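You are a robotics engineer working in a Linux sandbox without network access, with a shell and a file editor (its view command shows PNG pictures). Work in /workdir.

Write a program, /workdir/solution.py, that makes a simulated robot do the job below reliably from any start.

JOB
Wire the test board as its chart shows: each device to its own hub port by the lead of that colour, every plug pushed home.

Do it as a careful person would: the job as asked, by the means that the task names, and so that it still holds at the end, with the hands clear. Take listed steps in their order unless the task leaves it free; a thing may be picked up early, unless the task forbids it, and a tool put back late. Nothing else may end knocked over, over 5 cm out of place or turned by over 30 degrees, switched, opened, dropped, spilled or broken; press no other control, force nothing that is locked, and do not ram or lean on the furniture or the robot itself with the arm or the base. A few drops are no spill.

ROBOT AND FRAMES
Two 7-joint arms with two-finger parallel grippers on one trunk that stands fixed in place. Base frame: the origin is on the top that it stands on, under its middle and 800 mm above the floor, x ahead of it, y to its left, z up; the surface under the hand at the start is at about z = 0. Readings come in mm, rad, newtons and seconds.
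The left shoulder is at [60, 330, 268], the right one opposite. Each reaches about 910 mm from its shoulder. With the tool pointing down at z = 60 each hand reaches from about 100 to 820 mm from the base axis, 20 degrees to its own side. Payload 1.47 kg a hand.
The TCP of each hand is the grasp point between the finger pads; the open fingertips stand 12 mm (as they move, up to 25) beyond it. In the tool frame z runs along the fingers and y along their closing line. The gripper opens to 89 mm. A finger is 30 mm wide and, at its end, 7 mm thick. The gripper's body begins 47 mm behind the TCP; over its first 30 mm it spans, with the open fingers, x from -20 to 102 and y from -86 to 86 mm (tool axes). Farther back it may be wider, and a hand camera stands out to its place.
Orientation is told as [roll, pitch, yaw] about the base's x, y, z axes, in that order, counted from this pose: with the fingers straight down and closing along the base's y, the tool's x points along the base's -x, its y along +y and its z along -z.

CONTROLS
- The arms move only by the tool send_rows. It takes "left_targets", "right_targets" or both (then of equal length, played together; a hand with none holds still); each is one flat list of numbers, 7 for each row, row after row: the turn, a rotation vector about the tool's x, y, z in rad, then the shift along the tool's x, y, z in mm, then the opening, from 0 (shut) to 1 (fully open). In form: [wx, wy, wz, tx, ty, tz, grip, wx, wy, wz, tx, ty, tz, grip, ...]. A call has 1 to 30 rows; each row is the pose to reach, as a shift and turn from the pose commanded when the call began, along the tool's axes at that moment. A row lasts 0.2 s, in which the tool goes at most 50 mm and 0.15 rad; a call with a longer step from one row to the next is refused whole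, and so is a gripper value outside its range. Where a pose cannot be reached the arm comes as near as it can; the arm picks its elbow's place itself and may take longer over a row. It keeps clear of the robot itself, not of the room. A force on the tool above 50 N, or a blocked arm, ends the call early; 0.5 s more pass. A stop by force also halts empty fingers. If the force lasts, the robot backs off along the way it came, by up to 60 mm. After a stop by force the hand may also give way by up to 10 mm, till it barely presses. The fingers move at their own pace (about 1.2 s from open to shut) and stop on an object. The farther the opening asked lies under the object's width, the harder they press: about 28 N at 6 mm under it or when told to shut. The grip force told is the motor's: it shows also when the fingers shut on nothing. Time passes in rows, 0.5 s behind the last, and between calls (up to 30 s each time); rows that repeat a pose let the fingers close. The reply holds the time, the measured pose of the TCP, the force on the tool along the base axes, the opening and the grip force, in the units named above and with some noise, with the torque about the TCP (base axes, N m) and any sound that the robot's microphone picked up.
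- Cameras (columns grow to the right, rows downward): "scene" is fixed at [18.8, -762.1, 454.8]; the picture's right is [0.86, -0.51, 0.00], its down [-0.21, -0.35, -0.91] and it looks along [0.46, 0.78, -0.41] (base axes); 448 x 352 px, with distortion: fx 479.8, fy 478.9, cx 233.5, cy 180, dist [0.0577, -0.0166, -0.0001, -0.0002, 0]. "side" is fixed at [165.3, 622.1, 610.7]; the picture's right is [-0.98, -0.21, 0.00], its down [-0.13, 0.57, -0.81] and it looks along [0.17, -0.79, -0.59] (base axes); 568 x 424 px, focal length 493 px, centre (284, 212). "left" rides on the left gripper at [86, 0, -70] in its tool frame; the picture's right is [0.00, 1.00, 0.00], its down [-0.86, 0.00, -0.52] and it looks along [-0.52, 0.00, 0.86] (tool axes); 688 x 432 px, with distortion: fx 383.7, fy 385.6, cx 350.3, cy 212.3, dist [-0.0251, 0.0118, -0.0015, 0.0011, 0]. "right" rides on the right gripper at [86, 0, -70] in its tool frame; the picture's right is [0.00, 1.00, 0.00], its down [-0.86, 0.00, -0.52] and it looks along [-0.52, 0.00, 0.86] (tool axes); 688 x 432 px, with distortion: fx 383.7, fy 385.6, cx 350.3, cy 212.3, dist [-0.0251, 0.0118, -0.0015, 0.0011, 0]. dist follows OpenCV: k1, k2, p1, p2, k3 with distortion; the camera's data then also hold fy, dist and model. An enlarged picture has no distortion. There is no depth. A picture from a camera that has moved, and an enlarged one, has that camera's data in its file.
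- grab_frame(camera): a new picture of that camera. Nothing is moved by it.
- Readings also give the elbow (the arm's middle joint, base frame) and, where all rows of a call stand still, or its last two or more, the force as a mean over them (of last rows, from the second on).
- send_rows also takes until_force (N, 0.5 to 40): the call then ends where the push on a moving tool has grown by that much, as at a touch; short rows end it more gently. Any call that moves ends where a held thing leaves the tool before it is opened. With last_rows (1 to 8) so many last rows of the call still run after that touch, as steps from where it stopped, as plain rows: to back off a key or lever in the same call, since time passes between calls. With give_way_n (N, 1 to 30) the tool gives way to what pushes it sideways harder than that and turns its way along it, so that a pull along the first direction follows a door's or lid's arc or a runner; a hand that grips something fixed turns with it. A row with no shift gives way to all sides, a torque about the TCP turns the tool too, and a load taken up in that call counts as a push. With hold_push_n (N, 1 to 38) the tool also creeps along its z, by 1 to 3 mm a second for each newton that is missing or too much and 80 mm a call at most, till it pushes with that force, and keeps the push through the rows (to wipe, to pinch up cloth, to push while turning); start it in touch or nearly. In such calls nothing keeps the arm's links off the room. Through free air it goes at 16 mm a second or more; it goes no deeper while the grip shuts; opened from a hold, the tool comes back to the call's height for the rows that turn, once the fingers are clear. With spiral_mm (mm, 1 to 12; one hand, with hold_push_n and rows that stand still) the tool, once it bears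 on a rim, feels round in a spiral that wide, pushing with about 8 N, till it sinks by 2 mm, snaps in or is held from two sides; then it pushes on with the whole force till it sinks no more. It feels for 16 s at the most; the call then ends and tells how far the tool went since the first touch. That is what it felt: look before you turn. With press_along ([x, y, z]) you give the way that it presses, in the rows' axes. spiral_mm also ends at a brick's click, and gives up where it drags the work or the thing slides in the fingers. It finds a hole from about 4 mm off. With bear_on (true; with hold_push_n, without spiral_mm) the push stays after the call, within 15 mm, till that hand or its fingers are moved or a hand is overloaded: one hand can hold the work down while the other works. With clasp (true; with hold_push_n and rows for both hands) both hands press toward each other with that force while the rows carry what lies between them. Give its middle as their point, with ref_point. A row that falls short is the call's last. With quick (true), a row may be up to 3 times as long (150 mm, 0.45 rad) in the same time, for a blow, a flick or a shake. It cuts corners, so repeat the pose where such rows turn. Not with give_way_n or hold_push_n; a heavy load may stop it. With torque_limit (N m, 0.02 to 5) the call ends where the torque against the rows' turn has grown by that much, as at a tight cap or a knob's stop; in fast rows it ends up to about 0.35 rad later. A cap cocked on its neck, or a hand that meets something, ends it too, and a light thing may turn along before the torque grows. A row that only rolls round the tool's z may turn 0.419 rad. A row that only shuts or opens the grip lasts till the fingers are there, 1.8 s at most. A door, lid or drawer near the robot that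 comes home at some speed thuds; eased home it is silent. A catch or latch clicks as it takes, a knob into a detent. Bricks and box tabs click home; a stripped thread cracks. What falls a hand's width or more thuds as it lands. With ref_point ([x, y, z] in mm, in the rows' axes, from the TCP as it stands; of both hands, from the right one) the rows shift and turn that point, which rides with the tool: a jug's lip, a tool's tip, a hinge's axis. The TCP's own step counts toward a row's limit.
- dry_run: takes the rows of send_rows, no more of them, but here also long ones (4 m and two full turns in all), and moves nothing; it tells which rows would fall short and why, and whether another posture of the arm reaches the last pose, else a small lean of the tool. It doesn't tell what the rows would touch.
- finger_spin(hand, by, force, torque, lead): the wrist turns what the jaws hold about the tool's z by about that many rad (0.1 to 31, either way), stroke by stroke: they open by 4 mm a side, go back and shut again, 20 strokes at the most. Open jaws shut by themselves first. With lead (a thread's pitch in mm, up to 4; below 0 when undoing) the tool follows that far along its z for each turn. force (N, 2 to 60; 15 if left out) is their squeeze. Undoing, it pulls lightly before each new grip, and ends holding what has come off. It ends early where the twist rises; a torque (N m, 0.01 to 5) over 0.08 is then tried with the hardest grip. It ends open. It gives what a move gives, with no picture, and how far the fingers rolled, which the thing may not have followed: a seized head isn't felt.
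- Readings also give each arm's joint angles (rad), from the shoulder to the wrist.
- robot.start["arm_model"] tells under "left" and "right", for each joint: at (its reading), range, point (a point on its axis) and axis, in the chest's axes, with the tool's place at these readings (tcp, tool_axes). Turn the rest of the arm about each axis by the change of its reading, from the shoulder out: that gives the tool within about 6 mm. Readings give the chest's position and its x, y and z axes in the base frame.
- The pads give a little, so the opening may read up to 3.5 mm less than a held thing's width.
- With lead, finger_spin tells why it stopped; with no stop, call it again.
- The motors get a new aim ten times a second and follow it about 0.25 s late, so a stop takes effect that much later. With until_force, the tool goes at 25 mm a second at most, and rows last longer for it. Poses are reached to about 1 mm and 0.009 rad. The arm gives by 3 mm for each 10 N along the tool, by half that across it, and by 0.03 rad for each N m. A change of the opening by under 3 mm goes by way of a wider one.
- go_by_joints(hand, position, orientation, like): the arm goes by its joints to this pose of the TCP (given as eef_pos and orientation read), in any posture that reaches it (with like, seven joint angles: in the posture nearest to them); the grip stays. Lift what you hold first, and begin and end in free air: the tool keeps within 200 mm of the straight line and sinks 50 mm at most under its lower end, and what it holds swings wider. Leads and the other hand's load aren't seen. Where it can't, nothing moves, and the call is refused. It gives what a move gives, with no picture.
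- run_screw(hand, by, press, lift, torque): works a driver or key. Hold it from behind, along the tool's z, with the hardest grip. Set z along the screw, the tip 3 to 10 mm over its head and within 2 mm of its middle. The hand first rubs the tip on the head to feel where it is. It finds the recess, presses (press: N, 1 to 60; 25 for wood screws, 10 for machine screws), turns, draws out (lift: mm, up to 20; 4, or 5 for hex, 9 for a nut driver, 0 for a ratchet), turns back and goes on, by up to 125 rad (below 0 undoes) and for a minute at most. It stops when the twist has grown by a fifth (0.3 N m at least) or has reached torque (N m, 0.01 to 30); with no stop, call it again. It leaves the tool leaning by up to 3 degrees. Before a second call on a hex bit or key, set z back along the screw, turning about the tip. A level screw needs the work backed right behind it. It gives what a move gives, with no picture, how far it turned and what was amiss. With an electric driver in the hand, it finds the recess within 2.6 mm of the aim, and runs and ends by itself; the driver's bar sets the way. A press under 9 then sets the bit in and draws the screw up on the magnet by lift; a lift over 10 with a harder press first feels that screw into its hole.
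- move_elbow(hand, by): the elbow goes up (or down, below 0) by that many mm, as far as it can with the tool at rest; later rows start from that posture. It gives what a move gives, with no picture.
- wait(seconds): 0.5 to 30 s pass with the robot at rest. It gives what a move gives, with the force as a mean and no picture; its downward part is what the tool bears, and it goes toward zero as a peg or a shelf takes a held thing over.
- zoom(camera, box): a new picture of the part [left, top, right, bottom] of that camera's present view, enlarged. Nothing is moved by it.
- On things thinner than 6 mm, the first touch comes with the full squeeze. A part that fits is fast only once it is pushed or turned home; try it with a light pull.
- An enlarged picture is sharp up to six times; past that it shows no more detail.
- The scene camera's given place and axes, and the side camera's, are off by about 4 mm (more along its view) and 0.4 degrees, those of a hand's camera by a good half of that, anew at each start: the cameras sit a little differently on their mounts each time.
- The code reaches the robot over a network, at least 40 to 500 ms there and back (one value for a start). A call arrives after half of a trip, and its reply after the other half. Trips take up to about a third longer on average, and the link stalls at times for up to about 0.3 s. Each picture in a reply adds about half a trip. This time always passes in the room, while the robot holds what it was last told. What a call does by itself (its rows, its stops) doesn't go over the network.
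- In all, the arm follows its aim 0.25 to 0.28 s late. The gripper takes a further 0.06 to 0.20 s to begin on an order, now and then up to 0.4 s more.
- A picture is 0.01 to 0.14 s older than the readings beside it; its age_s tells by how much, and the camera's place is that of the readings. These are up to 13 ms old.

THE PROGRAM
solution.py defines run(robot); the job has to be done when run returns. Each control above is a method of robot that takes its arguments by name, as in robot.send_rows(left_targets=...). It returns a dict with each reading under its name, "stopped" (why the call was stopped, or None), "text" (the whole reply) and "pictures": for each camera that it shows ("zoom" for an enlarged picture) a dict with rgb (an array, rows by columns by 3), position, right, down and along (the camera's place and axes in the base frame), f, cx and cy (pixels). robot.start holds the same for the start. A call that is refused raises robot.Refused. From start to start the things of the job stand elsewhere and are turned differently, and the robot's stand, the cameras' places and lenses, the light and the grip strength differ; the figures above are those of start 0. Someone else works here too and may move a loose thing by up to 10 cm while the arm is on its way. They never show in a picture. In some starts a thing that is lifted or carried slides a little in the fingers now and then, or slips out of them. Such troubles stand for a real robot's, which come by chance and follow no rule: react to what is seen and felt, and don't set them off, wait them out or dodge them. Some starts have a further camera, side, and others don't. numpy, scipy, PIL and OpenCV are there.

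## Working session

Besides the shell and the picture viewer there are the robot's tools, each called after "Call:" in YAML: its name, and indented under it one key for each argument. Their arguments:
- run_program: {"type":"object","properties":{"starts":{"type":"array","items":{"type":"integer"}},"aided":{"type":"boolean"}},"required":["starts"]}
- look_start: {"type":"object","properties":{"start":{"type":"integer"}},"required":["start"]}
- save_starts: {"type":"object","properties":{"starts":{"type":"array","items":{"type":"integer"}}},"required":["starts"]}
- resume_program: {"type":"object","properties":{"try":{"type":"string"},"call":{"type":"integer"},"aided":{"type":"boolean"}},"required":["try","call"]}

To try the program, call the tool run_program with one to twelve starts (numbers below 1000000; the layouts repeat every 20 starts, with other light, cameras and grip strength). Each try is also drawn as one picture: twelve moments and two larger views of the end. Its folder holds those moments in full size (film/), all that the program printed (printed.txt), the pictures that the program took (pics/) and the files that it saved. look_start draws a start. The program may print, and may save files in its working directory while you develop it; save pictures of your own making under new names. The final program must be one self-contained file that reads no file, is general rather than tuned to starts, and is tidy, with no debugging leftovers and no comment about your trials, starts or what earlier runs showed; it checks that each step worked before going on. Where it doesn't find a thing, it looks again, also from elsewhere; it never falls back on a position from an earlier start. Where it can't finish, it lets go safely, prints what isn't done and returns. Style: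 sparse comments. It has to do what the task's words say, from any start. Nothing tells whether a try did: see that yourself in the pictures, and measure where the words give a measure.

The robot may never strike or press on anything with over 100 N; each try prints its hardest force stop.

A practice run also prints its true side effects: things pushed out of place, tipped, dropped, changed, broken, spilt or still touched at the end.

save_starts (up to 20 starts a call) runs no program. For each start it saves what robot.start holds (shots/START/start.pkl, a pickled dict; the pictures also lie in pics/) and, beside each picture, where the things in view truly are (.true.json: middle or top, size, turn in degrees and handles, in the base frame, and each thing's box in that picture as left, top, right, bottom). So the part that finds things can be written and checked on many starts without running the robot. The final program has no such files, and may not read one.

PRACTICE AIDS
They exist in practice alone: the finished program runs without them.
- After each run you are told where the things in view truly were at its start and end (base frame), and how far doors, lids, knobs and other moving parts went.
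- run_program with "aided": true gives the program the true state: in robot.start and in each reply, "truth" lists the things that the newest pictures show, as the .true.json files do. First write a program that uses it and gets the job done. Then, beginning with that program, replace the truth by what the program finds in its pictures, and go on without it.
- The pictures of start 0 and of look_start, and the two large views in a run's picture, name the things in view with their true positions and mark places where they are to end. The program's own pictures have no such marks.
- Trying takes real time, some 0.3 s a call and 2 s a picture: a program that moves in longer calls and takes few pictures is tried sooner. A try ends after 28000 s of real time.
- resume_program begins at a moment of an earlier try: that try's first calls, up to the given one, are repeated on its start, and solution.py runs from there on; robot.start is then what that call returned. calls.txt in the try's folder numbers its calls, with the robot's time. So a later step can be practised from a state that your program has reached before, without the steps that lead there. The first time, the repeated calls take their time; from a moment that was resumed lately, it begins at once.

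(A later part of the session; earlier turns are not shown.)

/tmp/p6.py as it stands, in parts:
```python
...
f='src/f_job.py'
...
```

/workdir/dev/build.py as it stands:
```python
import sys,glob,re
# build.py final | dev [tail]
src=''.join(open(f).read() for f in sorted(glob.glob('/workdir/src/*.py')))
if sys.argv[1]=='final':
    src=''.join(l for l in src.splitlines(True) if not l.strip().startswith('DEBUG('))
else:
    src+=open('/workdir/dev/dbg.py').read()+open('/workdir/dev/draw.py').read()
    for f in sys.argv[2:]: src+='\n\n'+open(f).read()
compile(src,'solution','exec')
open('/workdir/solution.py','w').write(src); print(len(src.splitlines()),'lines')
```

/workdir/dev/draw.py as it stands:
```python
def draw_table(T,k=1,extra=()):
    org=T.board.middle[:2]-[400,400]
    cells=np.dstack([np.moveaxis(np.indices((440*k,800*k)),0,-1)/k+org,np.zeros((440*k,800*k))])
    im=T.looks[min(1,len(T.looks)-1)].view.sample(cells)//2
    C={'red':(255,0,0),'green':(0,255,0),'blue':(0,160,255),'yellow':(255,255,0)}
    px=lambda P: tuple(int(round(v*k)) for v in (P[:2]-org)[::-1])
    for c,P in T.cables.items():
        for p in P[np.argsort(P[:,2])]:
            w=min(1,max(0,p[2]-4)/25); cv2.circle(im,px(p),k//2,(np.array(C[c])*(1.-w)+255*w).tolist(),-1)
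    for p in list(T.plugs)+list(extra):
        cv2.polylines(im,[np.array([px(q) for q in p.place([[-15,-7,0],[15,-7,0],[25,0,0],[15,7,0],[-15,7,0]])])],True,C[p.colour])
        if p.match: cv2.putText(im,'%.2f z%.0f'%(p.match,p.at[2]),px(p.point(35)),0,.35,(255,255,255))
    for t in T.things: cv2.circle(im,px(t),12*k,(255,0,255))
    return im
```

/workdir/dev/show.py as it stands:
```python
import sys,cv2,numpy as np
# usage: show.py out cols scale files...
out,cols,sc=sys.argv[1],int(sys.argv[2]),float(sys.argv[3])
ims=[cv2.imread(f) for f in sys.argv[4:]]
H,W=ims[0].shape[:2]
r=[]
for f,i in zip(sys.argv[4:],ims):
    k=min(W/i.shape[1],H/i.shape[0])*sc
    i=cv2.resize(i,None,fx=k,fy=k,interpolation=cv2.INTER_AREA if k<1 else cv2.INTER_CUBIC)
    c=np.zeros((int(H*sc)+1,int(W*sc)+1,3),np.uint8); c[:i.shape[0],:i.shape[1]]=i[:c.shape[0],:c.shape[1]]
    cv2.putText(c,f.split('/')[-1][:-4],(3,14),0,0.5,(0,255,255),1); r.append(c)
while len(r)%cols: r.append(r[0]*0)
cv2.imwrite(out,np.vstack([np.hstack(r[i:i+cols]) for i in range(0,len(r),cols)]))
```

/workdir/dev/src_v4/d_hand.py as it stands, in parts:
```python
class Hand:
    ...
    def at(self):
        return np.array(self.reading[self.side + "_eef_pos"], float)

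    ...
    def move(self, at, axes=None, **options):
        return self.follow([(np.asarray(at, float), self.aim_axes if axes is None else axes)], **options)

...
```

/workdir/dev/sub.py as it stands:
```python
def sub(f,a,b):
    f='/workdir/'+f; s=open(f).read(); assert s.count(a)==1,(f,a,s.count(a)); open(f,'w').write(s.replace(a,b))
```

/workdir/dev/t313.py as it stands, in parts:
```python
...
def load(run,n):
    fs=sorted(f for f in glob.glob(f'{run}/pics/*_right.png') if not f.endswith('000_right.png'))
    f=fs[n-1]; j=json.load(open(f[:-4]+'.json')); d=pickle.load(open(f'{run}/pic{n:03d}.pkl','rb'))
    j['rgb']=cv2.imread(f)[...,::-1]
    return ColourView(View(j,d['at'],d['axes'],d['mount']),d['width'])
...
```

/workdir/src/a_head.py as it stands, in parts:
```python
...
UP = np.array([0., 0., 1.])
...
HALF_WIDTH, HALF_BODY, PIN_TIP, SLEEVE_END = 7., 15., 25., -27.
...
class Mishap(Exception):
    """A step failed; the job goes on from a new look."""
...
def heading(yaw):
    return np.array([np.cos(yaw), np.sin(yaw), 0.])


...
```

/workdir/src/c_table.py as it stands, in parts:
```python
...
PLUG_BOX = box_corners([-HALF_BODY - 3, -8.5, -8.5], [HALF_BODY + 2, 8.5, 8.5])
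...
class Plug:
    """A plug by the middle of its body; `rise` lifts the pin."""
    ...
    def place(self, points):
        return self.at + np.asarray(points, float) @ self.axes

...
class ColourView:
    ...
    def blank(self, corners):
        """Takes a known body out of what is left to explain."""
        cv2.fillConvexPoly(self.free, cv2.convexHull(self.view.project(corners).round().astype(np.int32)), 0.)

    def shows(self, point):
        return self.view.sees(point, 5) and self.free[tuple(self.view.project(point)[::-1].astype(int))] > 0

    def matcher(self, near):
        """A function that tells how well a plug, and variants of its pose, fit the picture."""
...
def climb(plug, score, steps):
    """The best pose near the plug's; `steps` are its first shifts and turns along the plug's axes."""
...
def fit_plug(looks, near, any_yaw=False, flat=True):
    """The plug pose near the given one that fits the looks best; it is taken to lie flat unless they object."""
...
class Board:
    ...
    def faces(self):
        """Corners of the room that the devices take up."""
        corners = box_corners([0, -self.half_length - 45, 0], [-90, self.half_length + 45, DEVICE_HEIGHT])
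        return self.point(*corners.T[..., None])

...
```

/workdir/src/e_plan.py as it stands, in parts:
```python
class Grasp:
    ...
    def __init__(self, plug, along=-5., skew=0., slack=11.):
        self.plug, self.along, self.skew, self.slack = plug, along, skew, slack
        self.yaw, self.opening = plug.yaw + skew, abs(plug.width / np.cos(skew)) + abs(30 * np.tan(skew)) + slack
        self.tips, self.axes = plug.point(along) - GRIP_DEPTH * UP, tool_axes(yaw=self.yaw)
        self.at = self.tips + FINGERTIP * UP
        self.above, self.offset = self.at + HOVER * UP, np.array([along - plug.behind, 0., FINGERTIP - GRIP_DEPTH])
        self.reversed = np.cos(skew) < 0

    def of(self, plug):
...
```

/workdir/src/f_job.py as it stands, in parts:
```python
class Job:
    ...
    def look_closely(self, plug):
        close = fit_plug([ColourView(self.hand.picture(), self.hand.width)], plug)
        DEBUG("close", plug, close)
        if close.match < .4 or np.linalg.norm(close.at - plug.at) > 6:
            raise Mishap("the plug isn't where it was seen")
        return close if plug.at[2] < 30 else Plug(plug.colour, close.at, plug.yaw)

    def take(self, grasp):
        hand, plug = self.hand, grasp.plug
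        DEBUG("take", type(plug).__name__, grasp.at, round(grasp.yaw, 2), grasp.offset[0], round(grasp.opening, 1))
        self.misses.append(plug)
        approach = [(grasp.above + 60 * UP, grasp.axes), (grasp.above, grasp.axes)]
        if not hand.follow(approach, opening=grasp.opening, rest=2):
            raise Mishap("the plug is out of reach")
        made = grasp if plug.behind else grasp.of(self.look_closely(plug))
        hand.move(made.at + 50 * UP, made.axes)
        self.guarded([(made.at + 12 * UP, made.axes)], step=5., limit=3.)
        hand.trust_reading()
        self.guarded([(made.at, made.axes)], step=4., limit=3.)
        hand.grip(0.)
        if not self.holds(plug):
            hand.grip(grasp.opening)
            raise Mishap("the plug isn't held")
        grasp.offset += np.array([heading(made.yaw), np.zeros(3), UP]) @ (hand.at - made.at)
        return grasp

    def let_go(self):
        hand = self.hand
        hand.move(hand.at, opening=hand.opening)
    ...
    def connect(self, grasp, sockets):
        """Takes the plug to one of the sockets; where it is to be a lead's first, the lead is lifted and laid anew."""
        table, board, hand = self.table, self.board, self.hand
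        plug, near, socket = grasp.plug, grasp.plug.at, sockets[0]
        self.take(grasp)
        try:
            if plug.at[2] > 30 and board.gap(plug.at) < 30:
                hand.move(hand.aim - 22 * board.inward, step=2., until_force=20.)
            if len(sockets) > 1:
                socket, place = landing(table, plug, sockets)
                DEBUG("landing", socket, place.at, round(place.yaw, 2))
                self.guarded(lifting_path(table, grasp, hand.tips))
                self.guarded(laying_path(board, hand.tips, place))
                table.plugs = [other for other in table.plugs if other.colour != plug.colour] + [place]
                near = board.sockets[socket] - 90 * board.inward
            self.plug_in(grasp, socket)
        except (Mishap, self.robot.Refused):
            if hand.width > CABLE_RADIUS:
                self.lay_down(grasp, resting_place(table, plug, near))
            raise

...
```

View /workdir/v/313b.png

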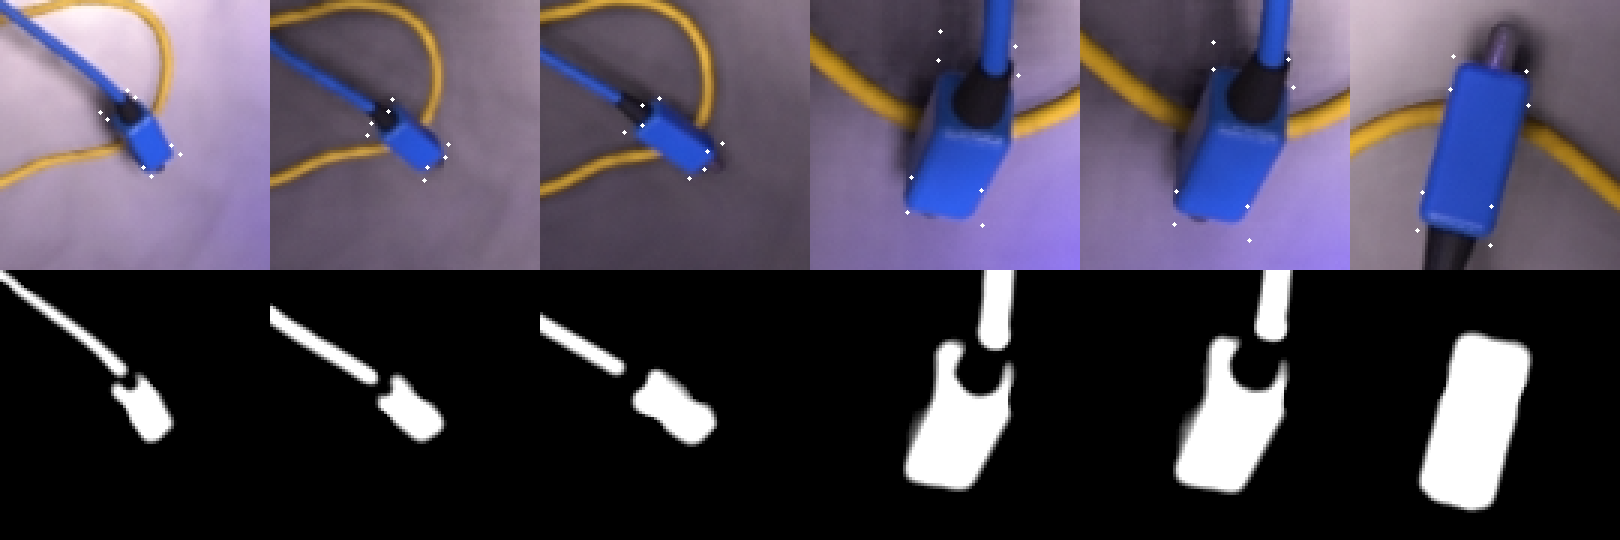

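```bash
cd /workdir; cat > dev/t22.py <<'E'
exec(open('/workdir/dev/t313.py').read().split("if __name__")[0])
from multiprocessing import Pool
def job(f):
    run=f.rsplit('/',1)[0]; n=int(f[-7:-4]); T=pickle.load(open(f,'rb'))
    looks=[load(run,k) for k in (n-2,n-1,n)]
    board=Board(T['sockets'])
    for look in looks:
        look.blank(board.faces())
        for s in T['seated'].values(): look.blank(Plug(s['colour'],s['at'],s['yaw']).place(PLUG_BOX))
    out=[]
    for d in T['plugs']:
        p=Plug(d['colour'],d['at'],d['yaw'])
        flat=fit_plug(looks,p)
        ms=[l.matcher(p) for l in looks if l.shows(p.at)]
        def score(plug,changes):
            lift=plug.at[2]+changes[:,2]-HALF_WIDTH
            return np.mean([m(plug,changes) for m in ms],0)-np.where(lift<0,-.03,.002)*lift
        t=climb(flat,score,[2,2,2,0,.2,.12])
        out.append((run[-8:],n,d['colour'],flat.at.round(),round(flat.yaw,2),round(flat.match,2),t.at.round(),round(t.yaw,2),round(t.rise,2),round(t.match,2)))
    return out
fs=sorted(glob.glob(sys.argv[1]))
R=sum(Pool(6).map(job,fs),[])
pickle.dump(R,open('/workdir/v/tilt.pkl','wb'))
print(len(R))
for r in sorted(R,key=lambda r:r[5]-r[9])[:45]: print(*r, round(r[9]-r[5],2))
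E
nproc; time python3 dev/t22.py '/workdir/runs/020_*/table*.pkl'
```

```text
2
661
start313 28 blue [324. -69.  11.] 0.88 0.47 [322. -68.  15.] 0.58 -0.68 0.66 0.19
start313 24 blue [324. -69.  11.] 0.89 0.48 [322. -68.  15.] 0.57 -0.7 0.66 0.18
start313 32 blue [324. -69.  11.] 0.89 0.47 [322. -69.  15.] 0.57 -0.7 0.64 0.17
start313 35 blue [324. -69.  12.] 0.9 0.53 [322. -69.  15.] 0.57 -0.7 0.7 0.17
start313 39 blue [324. -69.  12.] 0.88 0.53 [322. -68.  14.] 0.57 -0.7 0.69 0.16
start313 43 blue [324. -69.  13.] 0.89 0.55 [322. -69.  14.] 0.57 -0.69 0.71 0.16
start313 39 yellow [ 359. -259.    7.] -1.54 0.55 [ 361. -270.   -0.] -1.06 -1.0 0.68 0.13
start313 43 yellow [ 358. -259.    7.] -1.53 0.55 [ 361. -270.   -0.] -1.05 -1.0 0.68 0.13
start313 35 yellow [ 325. -279.    7.] -1.35 0.86 [ 326. -284.    8.] -1.17 -1.0 0.98 0.12
start313 39 yellow [ 325. -279.    7.] -1.35 0.86 [ 326. -284.    7.] -1.2 -0.95 0.98 0.12
start313 35 yellow [ 358. -258.    7.] -1.53 0.55 [ 359. -268.    0.] -1.05 -1.2 0.66 0.11
start313 47 yellow [ 358. -258.    7.] -1.52 0.75 [ 357. -260.   11.] -1.11 -0.9 0.86 0.11
start313 51 yellow [ 358. -258.    7.] -1.52 0.81 [ 358. -260.    7.] -1.12 -0.91 0.89 0.08
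start313 59 yellow [ 358. -258.    7.] -1.52 0.8 [ 358. -262.    7.] -1.07 -0.97 0.88 0.08
start313 63 yellow [ 358. -258.    7.] -1.52 0.81 [ 358. -260.    8.] -1.16 -0.9 0.89 0.08
start313 67 yellow [ 359. -258.    7.] -1.52 0.81 [ 358. -263.    7.] -1.04 -0.97 0.87 0.06
start313 55 yellow [ 358. -258.    7.] -1.52 0.81 [ 359. -264.    7.] -1.04 -0.97 0.84 0.03
tart2100 24 yellow [ 384. -384.    7.] -0.48 0.88 [ 384. -384.    7.] -0.52 -0.2 0.9 0.02
tart2100 28 yellow [ 383. -384.    7.] -0.47 0.88 [ 384. -384.    7.] -0.52 -0.2 0.9 0.02
tart2100 32 yellow [ 384. -384.    7.] -0.48 0.88 [ 383. -384.    7.] -0.52 -0.2 0.9 0.02
tart2100 40 yellow [ 384. -384.    7.] -0.48 0.88 [ 383. -384.    7.] -0.52 -0.2 0.9 0.02
tart2100 44 yellow [ 384. -384.    7.] -0.47 0.88 [ 383. -384.    7.] -0.52 -0.2 0.9 0.02
tart2160 16 yellow [ 384. -385.    7.] -0.51 0.87 [ 384. -385.    7.] -0.55 -0.19 0.89 0.02
tart2200 16 yellow [ 385. -386.    7.] -0.52 0.9 [ 385. -386.    7.] -0.55 -0.18 0.92 0.02
tart2200 20 yellow [ 384. -386.    7.] -0.49 0.9 [ 384. -386.    7.] -0.53 -0.2 0.92 0.02
tart2200 24 yellow [ 384. -386.    7.] -0.49 0.9 [ 384. -386.    7.] -0.52 -0.2 0.92 0.02
tart2200 28 yellow [ 384. -385.    7.] -0.48 0.9 [ 384. -385.    7.] -0.52 -0.2 0.92 0.02
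tart2200 32 yellow [ 384. -386.    7.] -0.48 0.9 [ 384. -386.    7.] -0.52 -0.2 0.92 0.02
tart2200 36 yellow [ 384. -386.    7.] -0.48 0.9 [ 384. -386.    7.] -0.52 -0.2 0.92 0.02
tart2200 40 yellow [ 384. -386.    7.] -0.48 0.9 [ 384. -386.    7.] -0.52 -0.2 0.92 0.02
tart2200 44 yellow [ 384. -386.    7.] -0.48 0.9 [ 384. -386.    7.] -0.52 -0.2 0.92 0.02
tart2340 36 yellow [ 383. -383.    7.] -0.49 0.88 [ 383. -383.    7.] -0.52 -0.18 0.9 0.02
tart2360 24 yellow [ 383. -384.    7.] -0.49 0.88 [ 382. -384.    7.] -0.54 -0.21 0.9 0.02
tart2360 28 yellow [ 383. -384.    7.] -0.49 0.88 [ 383. -384.    7.] -0.53 -0.2 0.9 0.02
tart2360 40 yellow [ 383. -384.    7.] -0.49 0.88 [ 382. -384.    7.] -0.53 -0.19 0.9 0.02
tart2360 44 yellow [ 383. -384.    7.] -0.49 0.88 [ 383. -385.    7.] -0.53 -0.2 0.9 0.02
start303 16 yellow [ 356. -385.    7.] -0.16 0.9 [ 356. -385.    7.] -0.23 -0.19 0.92 0.02
start309 24 yellow [ 364. -386.    7.] -0.55 0.9 [ 364. -386.    7.] -0.6 -0.2 0.92 0.02
start309 28 yellow [ 364. -386.    7.] -0.55 0.9 [ 364. -386.    7.] -0.59 -0.2 0.92 0.02
start309 36 yellow [ 364. -386.    7.] -0.55 0.9 [ 364. -386.    7.] -0.59 -0.19 0.92 0.02
start312 16 yellow [ 354. -389.    7.] -0.52 0.89 [ 353. -388.    7.] -0.57 -0.2 0.91 0.02
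start312 28 yellow [ 370. -399.    7.] -0.6 0.89 [ 370. -398.    7.] -0.63 -0.18 0.91 0.02
start312 32 yellow [ 370. -399.    7.] -0.6 0.89 [ 370. -399.    7.] -0.63 -0.18 0.91 0.02
start312 36 yellow [ 371. -399.    7.] -0.6 0.89 [ 371. -399.    7.] -0.63 -0.18 0.91 0.02
start312 44 yellow [ 370. -399.    7.] -0.6 0.89 [ 371. -399.    7.] -0.64 -0.19 0.91 0.02
real	2m50.921s
user	5m1.222s
sys	0m13.991s
```

```bash
cd /workdir; ls runs | cut -c1-3 | uniq -c; grep -H '^close' runs/0{1[0-9],20}_*/log.txt | python3 -c "
import sys,re
R=[]
for l in sys.stdin:
    f,rest=l.split(':',1)
    a,b=rest.split('->')
    R.append((float(b.split()[1]),float(a.split()[2]),f.split('/')[1],b.strip()))
R.sort(); print(len(R))
for r in R[:45]: print(r)
"
```

```text
      1 002
      1 003
      1 004
      8 005
     10 006
      8 007
      8 008
      9 009
     10 010
      4 011
      7 012
     10 013
     12 014
      1 015
      3 016
      8 017
      3 018
     12 020
723
(0.36, 0.47, '020_start313', 'b 0.36')
(0.37, 0.48, '020_start313', 'b 0.37')
(0.37, 0.53, '020_start313', 'b 0.37')
(0.39, 0.53, '020_start313', 'b 0.39')
(0.45, 0.48, '017_start218', 'b 0.45 [-2 -2 -3] -71')
(0.69, 0.71, '017_start217', 'y 0.69 [ 1  1 -1] -150')
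(0.7, 0.59, '015_start136', 'r 0.70 [0 0 0] -71')
(0.71, 0.72, '017_start214', 'b 0.71 [ 2  0 -1] -88')
(0.75, 0.55, '020_start313', 'b 0.75')
(0.75, 0.57, '017_start205', 'y 0.75 [-1  4 -4] -2')
(0.77, 0.58, '017_start205', 'y 0.77 [ 0  3 -4] -2')
(0.78, 0.83, '010_start13', 'b 0.78 [-1 -1  2] 74 -5.0 -2.38 25.0')
(0.8, 0.0, '017_start205', 'b 0.80 [0 1 2] 0')
(0.8, 0.66, '013_start111', 'y 0.80 [0 1 0] -115 -5.0 1.21 30.4')
(0.8, 0.72, '010_start2', 'r 0.80 [0 0 0] 0 -5.0 1.09 25.0')
(0.81, 0.75, '010_start0', 'r 0.81 [-1  0  0] 0 -5.0 0.66 25.0')
(0.82, 0.0, '010_start12', 'g 0.82 [-2  1  0] 0 -7.0 -0.0 23.0')
(0.82, 0.0, '010_start2', 'g 0.82 [-1  1  0] 0 -7.0 -0.0 23.0')
(0.82, 0.0, '014_start136', 'y 0.82 [0 0 1] 1 -7.0 -0.0 23.0')
(0.82, 0.0, '017_start205', 'r 0.82 [-1  1  1] 1')
(0.82, 0.0, '017_start214', 'b 0.82 [ 0 -1  0] -2')
(0.82, 0.0, '017_start217', 'b 0.82 [0 0 1] -0')
(0.82, 0.0, '017_start217', 'g 0.82 [ 0 -1  1] -0')
(0.82, 0.0, '017_start218', 'g 0.82 [0 0 1] -16')
(0.82, 0.7, '017_start205', 'y 0.82 [-1  1  0] -144')
(0.83, 0.0, '013_start111', 'r 0.83 [-1  0  0] -0 -7.0 0.0 23.0')
(0.83, 0.0, '013_start111', 'r 0.83 [-1  0  1] 0 -7.0 0.0 23.0')
(0.83, 0.0, '014_start129', 'b 0.83 [ 0 -1  0] -0 -7.0 0.0 23.0')
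(0.83, 0.0, '014_start129', 'b 0.83 [-1 -1  0] 0 -7.0 0.0 23.0')
(0.83, 0.0, '014_start136', 'r 0.83 [ 0 -1  1] -152 -7.0 -0.0 23.0')
(0.83, 0.0, '014_start136', 'r 0.83 [ 0 -1  1] -39 -7.0 -0.0 23.0')
(0.83, 0.0, '014_start136', 'r 0.83 [-1 -1  1] -0 -7.0 -0.0 23.0')
(0.83, 0.0, '014_start136', 'y 0.83 [ 0 -1  1] -0 -7.0 -0.0 23.0')
(0.83, 0.0, '014_start136', 'y 0.83 [ 0 -1  1] -0 -7.0 -0.0 23.0')
(0.83, 0.0, '014_start136', 'y 0.83 [ 1 -1  0] -0 -7.0 -0.0 23.0')
(0.83, 0.0, '014_start138', 'r 0.83 [-2  0  1] 1 -7.0 0.0 23.0')
(0.83, 0.0, '017_start203', 'b 0.83 [-1  1  1] 0')
(0.83, 0.0, '017_start205', 'b 0.83 [0 1 2] -0')
(0.83, 0.0, '017_start205', 'g 0.83 [-1  1  2] 0')
(0.83, 0.0, '017_start205', 'g 0.83 [-1  1  2] 0')
(0.83, 0.0, '017_start209', 'r 0.83 [0 0 0] 0')
(0.83, 0.0, '017_start216', 'r 0.83 [0 0 1] -0')
(0.83, 0.0, '017_start218', 'b 0.83 [ 0 -1  0] 0')
(0.83, 0.0, '017_start218', 'b 0.83 [ 1 -1 -1] 1')
(0.83, 0.0, '017_start218', 'g 0.83 [1 0 0] 42')
```

```bash
cd /workdir; grep -n -B6 -A28 'b 0.45' runs/017_start218/log.txt | grep -v 'seat?' | cut -c1-330
```

```text
140-table 24 r 0.87 [0 0 0] 1@[380. -49.] | r 0.81 [1 0 0] 1@[403.  11.] | y 0.94 [ 2 -1 -2] -178@[ 329. -364.] | y 0.91 [0 0 0] -178@[ 348. -357.] | g 0.69 [1 0 0] 1@[307.  80.] | g 0.68 [1 1 0] 1@[335. 137.] | b 0.48 [ 2 -3 -3] -60@[ 309. -165.] things [array([162., 218.,   6.]), array([162., 216.,   6.])]
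141-STEP second ('blue',) [ 309.48 -165.08   12.3 ]
142-take Plug [ 305.2  -167.68   35.8 ] 0.38 -5.0 30.4
143-   mv 244.4 r [ 305.2 -167.7  130.8] rpy [-0.    0.    0.37] err [-2.3 -1.  -2.3] [1. 2. 5.] F [-0.7  0.2  1.1] w 30.8  
144-   pic 25 None [ 1.23 -0.58 -0.67  2.78 -0.45  0.9  -2.57] cpu 28.3
145:close b 0.48 [ 2 -3 -3] -60 -> b 0.45 [-2 -2 -3] -71
146-   mv 246.7 r [ 301.2 -166.4   85.8] rpy [0.   0.   0.18] err [-2.   0.1  0.5] [-2.  2.  1.] F [1.2 0.1 0.3] w 30.8  
147-   mv 249.3 r [ 301.2 -166.4   47.8] rpy [0.   0.   0.18] err [ 0.3  1.2 -0.3] [-2. -0.  1.] F [0.  0.  0.3] w 30.8 {'until_force': 3.0} 
148-   mv 250.8 r [ 301.2 -166.4   35.8] rpy [0.   0.   0.18] err [-0.7  0.5  0.2] [-2. -0.  1.] F [-0.5  0.3  0.8] w 30.8 {'until_force': 3.0} 
149-   mv 252.6 r [ 300.8 -166.1   35.9] rpy [0.   0.   0.18] err [-0.3  0.1  0.1] [-1. -0.  0.] F [ 0.8 -0.5  0.2] w 13.8  
150-   mv 262.2 r [ 410.5 -117.5   64.2] rpy [-0.01  0.    0.  ] err [ 0.3 -0.7  0.1] [ 5. -0. -0.] F [-0.4  0.1 -1. ] w 13.8 {'until_force': 4.0} 
151-   mv 263.8 r [ 416.5 -117.5   64.2] rpy [-0.01  0.    0.  ] err [-1.2  0.9  0.1] [ 2. -0. -0.] F [ 1.3  1.  -0.4] w 13.8  
152-   mv 266.6 r [ 430.5 -117.5   64.2] rpy [0.01 0.01 0.01] err [-6.5 -0.3 -0.5] [-5.  7. -5.] F [-1.4 -0.6 -0.1] w 13.8 {'until_force': 10.0} ["stopped in row 8 (right hand): the force on the tool changed by as much as was asked; the commanded pose now lies on the row's line, as far along as the tool got"]
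153-   mv 267.7 r [ 423.  -117.8   63.7] rpy [ 0.   -0.    0.01] err [0.7 0.4 0.1] [ 5. -9. -0.] F [-1.6  1.3 -0.1] w 13.8  
154-   mv 284.4 r [ 423.4 -117.6   63.8] rpy [0.04 0.07 0.01] err [ 5.5 -1.   9.5] [-32.  73.  -5.] F [-1.8 -0.7 -0.4] w 13.8 {'hold_push_n': 15, 'spiral_mm': 5, 'press_along': [-1, 0, 0]} ['the right tool went since the first touch: [4.8, -1.1, 10.3]', 'stopped in row 3 (right hand): it sank and bears again, or is held from two
155-   mv 286.1 r [ 413.9 -118.6   73.3] rpy [0.04 0.08 0.01] err [ 0.2 -0.3  1. ] [-0.  2.  1.] F [-0.2 -0.3 -0.3] w 13.8  
156-   mv 292.9 r [ 290.2 -103.8   90.7] rpy [0.  0.  0.5] err [-1.5  0.2 -0.3] [-3.  0. -1.] F [ 0.2  0.1 -0.6] w 13.8 {'until_force': 7.0} 
157-   mv 296.5 r [ 290.2 -103.8   31.7] rpy [ 0.   -0.01  0.5 ] err [-0.1 -0.   2.3] [-0. -5. -1.] F [-0.1  0.1  0.8] w 13.8 {'until_force': 3.0} ["stopped in row 8 (right hand): the force on the tool changed by as much as was asked; the commanded pose now lies on the row's line, as far along as the tool got"]
158-   mv 297.7 r [ 290.1 -103.8   34. ] rpy [ 0.   -0.01  0.5 ] err [0. 0. 0.] [ 0.  0. -0.] F [ 0.4 -0.8 -0.3] w 13.8  
159-   mv 299.3 r [ 290.1 -103.8   34. ] rpy [ 0.   -0.01  0.5 ] err [0.  0.1 0. ] [ 0.  0. -0.] F [-0.5  0.   0.1] w 24.0  
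160-   mv 301.3 r [ 290.1 -103.8  104. ] rpy [-0.01  0.    0.5 ] err [0.4 0.5 0.8] [ 5.  5. -0.] F [-0.3  0.4  0.1] w 24.0  
161-MISHAP the plug didn't find its socket
162-   mv 302.5 r [ 290.5 -103.3  104.8] rpy [-0.01  0.    0.5 ] err [ 0.9  0.5 -0.3] [3. 3. 2.] F [0.3 0.1 0.4] w 24.0  
163-   mv 303.7 r [ 291.  -103.   104.6] rpy [-0.01  0.    0.5 ] err [ 0.4  0.2 -0.2] [1. 1. 1.] F [ 0.2 -0.4  0.9] w 24.0  
164-   mv 305.6 r [ 291.1 -102.9  174.6] rpy [-0.01 -0.    0.5 ] err [ 0.3 -2.3  0.9] [ 1. -1.  1.] F [ 0.2 -0.5  0.4] w 24.0  
165-   mv 308.0 r [ 280.1 -230.5  370. ] rpy [0.01 0.27 0.  ] err [ 0.6 -1.4 -0.3] [-4.  2. -2.] F [-1.1  0.   1.1] w 88.9  
166-   pic 26 None [ 1.1  -0.69 -0.5   2.12 -0.13  1.85 -2.43] cpu 28.6
167-   mv 311.0 r [220.1 -60.4 370. ] rpy [-0.    0.15  0.  ] err [-0.1  1.1  1.3] [ 2.  2. -0.] F [-0.5  0.1 -0.2] w 88.9  
168-   pic 27 None [ 1.21 -0.48 -0.19  2.06  0.04  1.63 -2.1 ] cpu 28.7
169-   mv 313.8 r [280.1 109.5 370. ] rpy [0.   0.27 0.  ] err [0.7 1.4 1.6] [-1.  1. -2.] F [ 0.3  0.7 -0.5] w 88.9  
170-   pic 28 None [ 1.18  0.2  -0.23  1.39  0.27  1.72 -2.17] cpu 28.8
```

```bash
cd /workdir; python3 - <<'E'
exec(open('/workdir/dev/sub.py').read())
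print(open('/workdir/dev/sub.py').read())
E
cat dev/res.py; cat dev/sum.sh; grep -n 'send_rows\|grab' runs/020_start313/calls.txt | sed -n '105,125p' | cut -c1-140
```

```text
def sub(f,a,b):
    f='/workdir/'+f; s=open(f).read(); assert s.count(a)==1,(f,a,s.count(a)); open(f,'w').write(s.replace(a,b))

def run(robot):
    import glob, os, re
    start = re.search(r'start(\d+)', os.getcwd()).group(1)
    old = [d for d in sorted(glob.glob('/workdir/runs/*_start%s' % start)) if glob.glob(d + '/table*.pkl') and d != os.getcwd()][0]
    job = Job(robot)
    job.board = Board(_pickle.load(open(sorted(glob.glob(old + '/table*.pkl'))[0], 'rb'))['sockets'])
    job.hand.mount = _pickle.load(open(sorted(glob.glob(old + '/pic*.pkl'))[-1], 'rb'))['mount']
    job.chart = {'red':(2,6),'yellow':(3,0),'green':(4,1),'blue':(5,7)}
    try:
        job.survey(0); job.latched = set(job.table.seated)
        job.wire()
        print("All four leads are wired as the chart shows, every plug pushed home.")
    except (Trouble, robot.Refused) as trouble:
        print(f"Stopped, {trouble}; {job.undone()}.")
for d in "$@"; do echo "== $d $(tail -1 $d/calls.txt | cut -d' ' -f1,2) $(cat $d/printed.txt | head -1 | cut -c1-60)"; grep -E "STEP|MISHAP|landing|Traceback" $d/log.txt | python3 -c "
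import sys,re
o=[]
for l in sys.stdin:
    l=l.strip()
    l=re.sub(r\"\(('\w+',? ?)+\)\",lambda m:''.join(w[0] for w in re.findall(r'\w+',m.group(0))),l)
    l=re.sub(r'\[ *(-?[\d.]+) +(-?[\d.]+) +(-?[\d.]+) *\]',lambda m:'(%d,%d%s)'%(float(m[1]),float(m[2]),'' if float(m[3])==7 else ',z%d'%float(m[3])),l)
    o.append(l.replace('STEP ','').replace('second','2nd').replace('first','1st').replace('landing','L'))
print('; '.join(o))"; done
112:112 264.7 s grab_frame
113:113 270.2 s send_rows
114:114 270.6 s grab_frame
115:115 273.0 s send_rows
116:116 273.3 s grab_frame
117:117 275.4 s send_rows
118:118 275.7 s grab_frame
120:120 285.1 s send_rows
121:121 285.5 s grab_frame
122:122 286.9 s send_rows
123:123 288.5 s send_rows
124:124 290.3 s send_rows
125:125 293.0 s send_rows
126:126 293.3 s grab_frame
127:127 295.6 s send_rows
128:128 295.9 s grab_frame
129:129 298.7 s send_rows
130:130 299.0 s grab_frame
132:132 308.5 s send_rows
133:133 308.9 s grab_frame
134:134 310.1 s send_rows
```

```bash
cd /workdir; cat src/b_board.py
```

```text
def socket_likeness(grey, step):
    """Correlation of a front view with a dark hole in a light ring."""
    n = int(RING_RADIUS / step) + 1
    radius = np.hypot(*np.mgrid[-n:n + 1, -n:n + 1]) * step
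    weight = (radius < RING_RADIUS - 1.2) / np.maximum(radius, HOLE_RADIUS)
    weight = (weight / weight.sum()).astype(np.float32)
    pattern = np.clip((radius - HOLE_RADIUS) / 2.4 + .5, 0, 1)
    pattern -= (pattern * weight).sum()
    pattern /= np.sqrt((pattern ** 2 * weight).sum())
    mean = cv2.filter2D(grey, -1, weight)
    spread = np.maximum(cv2.filter2D(grey * grey, -1, weight) - mean ** 2, 0) + (.1 * mean + 2) ** 2
    return cv2.filter2D(grey, -1, (pattern * weight).astype(np.float32)) / np.sqrt(spread)


def find_socket_row(view):
    """Rough places of the best straight row of sockets, from left to right."""
    best, best_total = np.zeros((0, 3)), 0.
    for ahead in (215., 245., 280., 320., 365.):
        middle = np.array([view.at[0] + ahead, view.at[1], USUAL_SOCKET_HEIGHT])
        plane = upright_plane(middle, 0., 420., 110., 90., .7)
        score = socket_likeness(brightness(view.sample(plane)), .7) * view.sees(plane, 6)
        rows, cols = (index[:30] for index in peaks(score, .55, 25))
        if len(rows) < 4:
            continue
        spots = view.at_height(view.project(plane[rows, cols]), USUAL_SOCKET_HEIGHT)
        for a, b in itertools.combinations(spots, 2):
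            run = b - a
            if abs(run[1]) < 100 or abs(run[0]) > .6 * abs(run[1]):
                continue
            on_line = np.nonzero(abs((spots - a) @ np.cross(UP, run)) < 3 * np.linalg.norm(run))[0][:8]
            total = (score[rows, cols][on_line] - .4).sum()
            if total > best_total:
                best, best_total = spots[on_line], total
    return best[np.argsort(-best[:, 1])]


def sight_socket(view, near, yaw, reach=11.):
    """The pixel of the socket that lies near the given point, or None."""
    step = .25
    plane = upright_plane(near, yaw, reach + 9, reach + 9, reach + 9, step)
    score = socket_likeness(brightness(view.sample(plane)), step)
    edge = int(9 / step)
    inner = score[edge:-edge, edge:-edge]
    row, col = np.array(np.unravel_index(inner.argmax(), inner.shape)) + edge
    if score[row, col] < .7 or not view.sees(plane[row - 30:row + 31:30, col - 30:col + 31:30], 1).all():
        return None
    top = np.clip(score[row - 4:row + 5, col - 4:col + 5] - score[row, col] + .04, 0, None)
    return view.project((plane[row - 4:row + 5, col - 4:col + 5] * top[..., None]).sum((0, 1)) / top.sum())


def row_yaw(sockets):
    run = sockets[0] - sockets[-1]
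    return float(np.arctan2(-run[0], run[1]))


def adjust(views, sockets, mount):
    """Fits the sockets' places and the camera's mount to all sightings; also gives their mean miss in px."""
    yaw = row_yaw(sockets)
    sightings = []
    for view in views:
        pixels = [sight_socket(view.remounted(mount), socket, yaw) for socket in sockets]
        seen = [i for i, pixel in enumerate(pixels) if pixel is not None]
        if seen:
            sightings.append((view, seen, np.array([pixels[i] for i in seen])))
    counts = np.bincount([i for _, seen, _ in sightings for i in seen], minlength=len(sockets))

    def misses(values):
        places = values[6:].reshape(-1, 3)
        return [(view.remounted(values[:6]).project(places[seen]) - pixels).ravel() for view, seen, pixels in sightings]

    def residuals(values):
        places = values[6:].reshape(-1, 3)
        off_row = places - places.mean(0)
        return np.r_[np.concatenate(misses(values)) / .25, values[:3] / 2.5, values[3:6] / .005,
                     off_row @ heading(row_yaw(places)) / .5, off_row[:, 2] / .5, (places - sockets).ravel() / 50]

    if not sightings:
        return sockets, mount, counts, np.inf
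    scale = np.r_[np.ones(3), np.full(3, .003), np.ones(sockets.size)]
    fit = least_squares(residuals, np.r_[mount, sockets.ravel()], x_scale=scale, loss="soft_l1", f_scale=2.).x
    return fit[6:].reshape(-1, 3), fit[:6], counts, float(np.abs(np.concatenate(misses(fit))).mean())


def hub_ports(sockets):
    """Indices of the four sockets that stand closest together."""
    first = min(range(len(sockets) - 3), key=lambda i: np.linalg.norm(sockets[i + 3] - sockets[i]))
    return list(range(first, first + 4))


def words(grey):
    """The words of a line of print, each with a narrow margin and with the height of its letters."""
    contrast = abs(grey - np.median(grey[[0, -1]]))
    ink = contrast > np.percentile(contrast, 97) / 2
    rows = np.nonzero(ink.mean(1) > .08)[0]
    if len(rows) < 8:
        raise Trouble("a label of the chart can't be read")
    height, margin = np.ptp(rows) + 1, (np.ptp(rows) + 1) // 5
    cols = np.nonzero(ink[rows].any(0))[0]
    runs = np.split(cols, np.nonzero(np.diff(cols) > .33 * height)[0] + 1)
    padded = np.pad(grey, margin, constant_values=np.median(grey[[0, -1]]))
    return [(padded[rows[0]:rows[-1] + 2 * margin + 1, run[0]:run[-1] + 2 * margin + 1], height)
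            for run in runs if np.ptp(run) > .5 * height]


def print_likeness(wanted, face):
    """How well all the wanted words are found on a face, in letters of one size."""
    best = 0.
    for size in np.geomspace(10, 40, 36):
        scaled = [cv2.resize(word, None, fx=size / height, fy=size / height, interpolation=cv2.INTER_AREA)
                  for word, height in wanted]
        if scaled and all(np.less(word.shape, face.shape).all() for word in scaled):
            best = max(best, np.mean([cv2.matchTemplate(face, word, cv2.TM_CCOEFF_NORMED).max() for word in scaled]))
    return best


def chart_rows(view, sockets):
    """For each colour, the two ends of its line on the chart, on a plane behind the sockets."""
    yaw = row_yaw(sockets)
    plane = upright_plane(sockets.mean(0) + 90 * heading(yaw), yaw, 300., -50., 380., 1.)
    shares = colour_shares(view.sample(plane))
    rows = {}
    for colour, share in zip(COLOURS, shares):
        labels, _ = ndimage.label(ndimage.binary_opening(share > .5, np.ones((2, 9))))
        lines = [(r, c) for r, c in ndimage.find_objects(labels) if c.stop - c.start > 5.5 * (r.stop - r.start)
                 and c.stop - c.start > 80]
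        if lines:
            r, c = max(lines, key=lambda box: box[1].stop - box[1].start)
            rows[colour] = plane[(r.start + r.stop) // 2, [c.start, c.stop - 1]]
    if len(rows) < len(COLOURS) or np.ptp([(ends - sockets[0]) @ heading(yaw + np.pi / 2)
                                           for ends in rows.values()], axis=0).max() > 8:
        raise Trouble("the chart's four lines aren't all in view")
    return rows


def read_chart(chart_view, face_views, sockets):
    """For each colour, the indices of its hub port and of its device's socket."""
    rows, yaw = chart_rows(chart_view, sockets), row_yaw(sockets)
    left = heading(yaw + np.pi / 2)
    ports = hub_ports(sockets)
    devices = [i for i in range(len(sockets)) if i not in ports]

    def face(i):
        plane = upright_plane(sockets[i], yaw, 18 if i in ports else 34, -7, 42, .5)
        views = [view for view in face_views if view.sees(plane[::20, ::20]).all()] or face_views
        return brightness(max(views, key=lambda view: view.detail(sockets[i], yaw)).sample(plane))

    faces = [face(i) for i in range(len(sockets))]
    port_scores, device_scores = [], []
    for start, end in (rows[colour] for colour in COLOURS):
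        unit = np.linalg.norm(end - start) / 130
        labels = [upright_plane(middle, yaw, half * unit, 9.5 * unit, 9.5 * unit, .25)
                  for middle, half in ((start + 25 * unit * left, 22), (end - 56 * unit * left, 52))]
        port, device = (words(brightness(chart_view.sample(label))) for label in labels)
        port_scores.append([print_likeness(port[-1:], faces[i]) for i in ports])
        device_scores.append([print_likeness(device, faces[i]) for i in devices])
    choices = []
    for scores in map(np.array, (port_scores, device_scores)):
        chosen = linear_sum_assignment(-scores)
        if scores[chosen].min() < .68:
            raise Trouble("the chart's labels don't match those of the board")
        choices.append(chosen[1])
    return {colour: (ports[port], devices[device]) for colour, port, device in zip(COLOURS, *choices)}
```

```bash
cd /workdir; python3 - <<'E'
exec(open('/workdir/dev/sub.py').read())
sub('src/f_job.py','''        if close.match < .4 or np.linalg.norm(close.at - plug.at) > 6:
            raise Mishap("the plug isn't where it was seen")
        return close if plug.at[2] < 30 else Plug(plug.colour, close.at, plug.yaw)
''','''        if close.match < .25 or np.linalg.norm(close.at - plug.at) > 6:
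            raise Mishap("the plug isn't where it was seen")
        return close if plug.at[2] < 30 else Plug(plug.colour, close.at, plug.yaw, match=close.match)
''')
sub('src/f_job.py','''        grasp.offset += np.array([heading(made.yaw), np.zeros(3), UP]) @ (hand.at - made.at)
        return grasp
''','''        grasp.offset += np.array([heading(made.yaw), np.zeros(3), UP]) @ (hand.at - made.at)
        # A plug that is propped up on something fits the flat shape badly.
        grasp.tilted = made.plug.match < .55
        return grasp
''')
sub('src/f_job.py','''                hand.move(hand.aim - 22 * board.inward, step=2., until_force=20.)
''','''                hand.move(hand.aim - 22 * board.inward, step=2., until_force=20.)
            if grasp.tilted and self.drawn_out[plug.colour] < 2:
                self.drawn_out[plug.colour] += 1
                raise Mishap("the plug has to be laid flat first")
''')
sub('src/d_hand.py','''        self.reversed = np.cos(skew) < 0
''','''        self.reversed, self.tilted = np.cos(skew) < 0, False
''')
E
python3 dev/build.py dev dev/res.py; grep -n 'grab' runs/020_start313/calls.txt | sed -n '21,26p'; sed -n 70,84p runs/020_start313/calls.txt
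```

```text
1294 lines
67:67 131.0 s grab_frame
84:84 214.3 s grab_frame
86:86 217.5 s grab_frame
88:88 220.4 s grab_frame
91:91 230.2 s grab_frame
96:96 237.7 s grab_frame
70 136.6 s send_rows
71 138.3 s send_rows
72 159.4 s send_rows
73 164.9 s send_rows
74 183.7 s send_rows
75 196.1 s send_rows
76 197.8 s send_rows
77 199.9 s send_rows
78 200.9 s send_rows
79 207.0 s send_rows
80 208.1 s send_rows
81 209.6 s send_rows
82 211.5 s send_rows
83 214.0 s send_rows
84 214.3 s grab_frameTraceback (most recent call last):
  File "<stdin>", line 22, in <module>
  File "<string>", line 2, in sub
AssertionError: ('/workdir/src/d_hand.py', '        self.reversed = np.cos(skew) < 0\n', 0)
```

```bash
cd /workdir; grep -n 'reversed' src/*.py | cat -A | cut -c1-160
```

```text
src/e_plan.py:12:        self.reversed = np.cos(skew) < 0$
src/e_plan.py:19:        # The wrist has more room to the right, so a reversed hand stops short of a half turn that way.$
src/e_plan.py:20:        return plug.place(self.offset), tool_axes(yaw=-2.5 if self.reversed else plug.yaw)$
src/e_plan.py:74:        return abs(grasp.offset[0]) + 30 * grasp.reversed + 100 * crossed$
src/f_job.py:260:            DEBUG("STEP draw", colour, grasp.plug.at, round(grasp.offset[0]), grasp.reversed)$
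```

```bash
cd /workdir; python3 - <<'E'
exec(open('/workdir/dev/sub.py').read())
sub('src/e_plan.py','''        self.reversed = np.cos(skew) < 0
''','''        self.reversed, self.tilted = np.cos(skew) < 0, False
''')
E
python3 dev/build.py dev dev/res.py; diff -r src dev/src_v4
```

```text
1294 lines
diff -r src/e_plan.py dev/src_v4/e_plan.py
12c12
<         self.reversed, self.tilted = np.cos(skew) < 0, False
---
>         self.reversed = np.cos(skew) < 0
diff -r src/f_job.py dev/src_v4/f_job.py
108c108
<         if close.match < .25 or np.linalg.norm(close.at - plug.at) > 6:
---
>         if close.match < .4 or np.linalg.norm(close.at - plug.at) > 6:
110c110
<         return close if plug.at[2] < 30 else Plug(plug.colour, close.at, plug.yaw, match=close.match)
---
>         return close if plug.at[2] < 30 else Plug(plug.colour, close.at, plug.yaw)
129,130d128
<         # A plug that is propped up on something fits the flat shape badly.
<         grasp.tilted = made.plug.match < .55
220,222d217
<             if grasp.tilted and self.drawn_out[plug.colour] < 2:
<                 self.drawn_out[plug.colour] += 1
<                 raise Mishap("the plug has to be laid flat first")
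```

Call:
resume_program:
  try: "020_start313"
  call: 82

```text
start 313: the program ran to its end; ended at 851 s after 211 calls; force stops 0; side effects: none; picture: runs/021_start313/film.png
truly, at the start (base frame, mm): green lead middle [163.0, 73.0, 3.0]; green plug middle [280.0, 132.0, 7.0], turned -77.0 degrees; green plug middle [294.0, 69.0, 7.0], turned -77.0 degrees; red lead middle [297.0, 97.0, 6.0]; red plug middle [426.0, 87.0, 7.0], turned -109.0 degrees; red plug middle [405.0, 26.0, 7.0], turned -109.0 degrees; blue lead middle [204.0, -109.0, 4.0]; blue plug middle [345.0, -67.0, 7.0], turned -81.0 degrees; blue plug middle [311.0, -133.0, 7.0], turned -73.0 degrees; yellow lead middle [238.0, -194.0, 4.0]; yellow plug middle [351.0, -200.0, 7.0], turned -118.0 degrees; yellow plug middle [363.0, -267.0, 7.0], turned -112.0 degrees; blue chip capsule middle [162.0, 265.0, 6.0], turned 180.0 degrees
truly, at the end (base frame, mm): green lead middle [318.0, 51.0, 19.0]; green plug middle [439.0, 130.0, 40.0], turned -90.0 degrees; green plug middle [439.0, -29.0, 40.0], turned -90.0 degrees; red lead middle [321.0, -51.0, 19.0]; red plug middle [439.0, 47.0, 40.0], turned -90.0 degrees; red plug middle [439.0, -150.0, 40.0], turned -90.0 degrees; blue lead middle [320.0, -154.0, 18.0]; blue plug middle [438.0, -67.0, 41.0], turned -90.0 degrees; blue plug middle [439.0, -235.0, 40.0], turned -90.0 degrees; yellow lead middle [323.0, 109.0, 22.0]; yellow plug middle [439.0, 215.0, 40.0], turned -90.0 degrees; yellow plug middle [439.0, 9.0, 40.0], turned -90.0 degrees; carrier leaflet middle [449.0, 570.0, 133.0], turned -90.0 degrees; red funnel insert middle [230.0, 495.0, 14.0], turned 180.0 degrees; numbered carrier body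 middle [168.0, 492.0, 15.0], turned -160.0 degrees; brass ballast ring middle [172.0, 315.0, 6.0], turned 180.0 degrees
All four leads are wired as the chart shows, every plug pushed home.
```

```bash
cd /workdir; bash dev/sum.sh runs/021_start313; cp -r src dev/src_v5; python3 dev/build.py final; grep -n 'DEBUG\|truth\|pickle\|open(' solution.py; python3 -m pyflakes solution.py 2>&1 | head; awk 'length>120' solution.py | wc -l
```

```text
== runs/021_start313 293 851.1 All four leads are wired as the chart shows, every plug push
1st brgy (325,-211); L 7 (344,-67) 0.59; 2nd b None; 2nd b None; draw blue (238,-130,z1) -79 False; 2nd b (276,-2); 1st rgy (405,25); L 6 (354,13) 0.58; 2nd r (340,9); 1st gy (294,68); L 4 (344,127) 0.55; 2nd g (326,127); 1st y (324,-276); L 3 (344,216) 0.75; 2nd y (347,219)
1210 lines
python3.13: No module named pyflakes
0
```

```bash
cd /workdir; grep -E '^table|STEP|close' runs/021_start313/log.txt | cut -c1-250 | head -20; ls runs/021_start313/table*.png | head -5; python3 dev/show.py v/a.png 3 0.6 $(ls runs/021_start313/table*.png | head -5)
```

```text
table 3 r 0.90@[426.  86.] | r 0.80@[405.  25.] | y 0.89@[ 345. -323.] | y 0.83@[ 352. -272.] | g 0.66@[294.  69.] | g 0.65@[280. 131.] | b 0.86@[ 326. -212.] | b 0.77@[345. -68.] things [array([162., 266.,   6.]), array([162., 265.,   6.])]
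table 6 r 0.90@[426.  86.] | r 0.90@[406.  25.] | y 0.88@[ 344. -322.] | y 0.84@[ 352. -272.] | g 0.66@[294.  68.] | g 0.65@[280. 131.] | b 0.86@[ 326. -212.] | b 0.77@[345. -68.] things [array([161., 265.,   6.]), array([162., 266.,   6.])]
STEP first ('blue', 'red', 'green', 'yellow') [ 325.67 -211.69    7.  ]
close b 0.86 -> b 0.91
table 10 r 0.90@[426.  86.] | r 0.90@[405.  25.] | y 0.89@[ 324. -276.] | y 0.56@[ 357. -261.] | g 0.66@[294.  68.] | g 0.65@[280. 131.] | b 0.52@[298. -80.] things [array([162., 266.,   6.]), array([161., 265.,   6.])]
STEP second ('blue',) None
table 13 r 0.88@[406.  25.] | r 0.84@[426.  86.] | y 0.90@[ 324. -276.] | y 0.61@[ 358. -261.] | g 0.70@[294.  68.] | g 0.69@[280. 131.] | b 0.50@[299. -80.] things [array([161., 265.,   6.]), array([162., 265.,   6.])]
STEP second ('blue',) None
STEP draw blue [ 238.53 -130.27    1.5 ] -79 False
table 16 r 0.90@[406.  25.] | r 0.90@[426.  86.] | y 0.90@[ 325. -276.] | y 0.80@[ 358. -260.] | g 0.67@[294.  69.] | g 0.65@[280. 131.] | b 0.74@[277.  -2.] things [array([162., 266.,   6.]), array([162., 265.,   6.])]
STEP second ('blue',) [276.9   -2.09   7.  ]
close b 0.74 -> b 0.86
table 20 r 0.90@[427.  86.] | r 0.90@[406.  25.] | y 0.90@[ 324. -276.] | y 0.80@[ 357. -260.] | g 0.67@[294.  68.] | g 0.66@[280. 131.] things [array([162., 266.,   6.]), array([161., 265.,   6.])]
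STEP first ('red', 'green', 'yellow') [405.7   25.05   7.  ]
close r 0.90 -> r 0.93
table 24 r 0.86@[340.   9.] | y 0.90@[ 324. -276.] | y 0.80@[ 358. -260.] | g 0.71@[294.  69.] | g 0.65@[280. 131.] things [array([162., 266.,   6.]), array([161., 265.,   6.])]
STEP second ('red',) [340.23   9.18   7.  ]
close r 0.86 -> r 0.91
table 28 y 0.90@[ 324. -276.] | y 0.80@[ 358. -260.] | g 0.72@[294.  69.] | g 0.66@[280. 131.] things [array([161., 265.,   6.]), array([162., 266.,   6.])]
STEP first ('green', 'yellow') [294.13  68.52   7.  ]
runs/021_start313/table003.png
runs/021_start313/table006.png
runs/021_start313/table010.png
runs/021_start313/table013.png
runs/021_start313/table016.png
```

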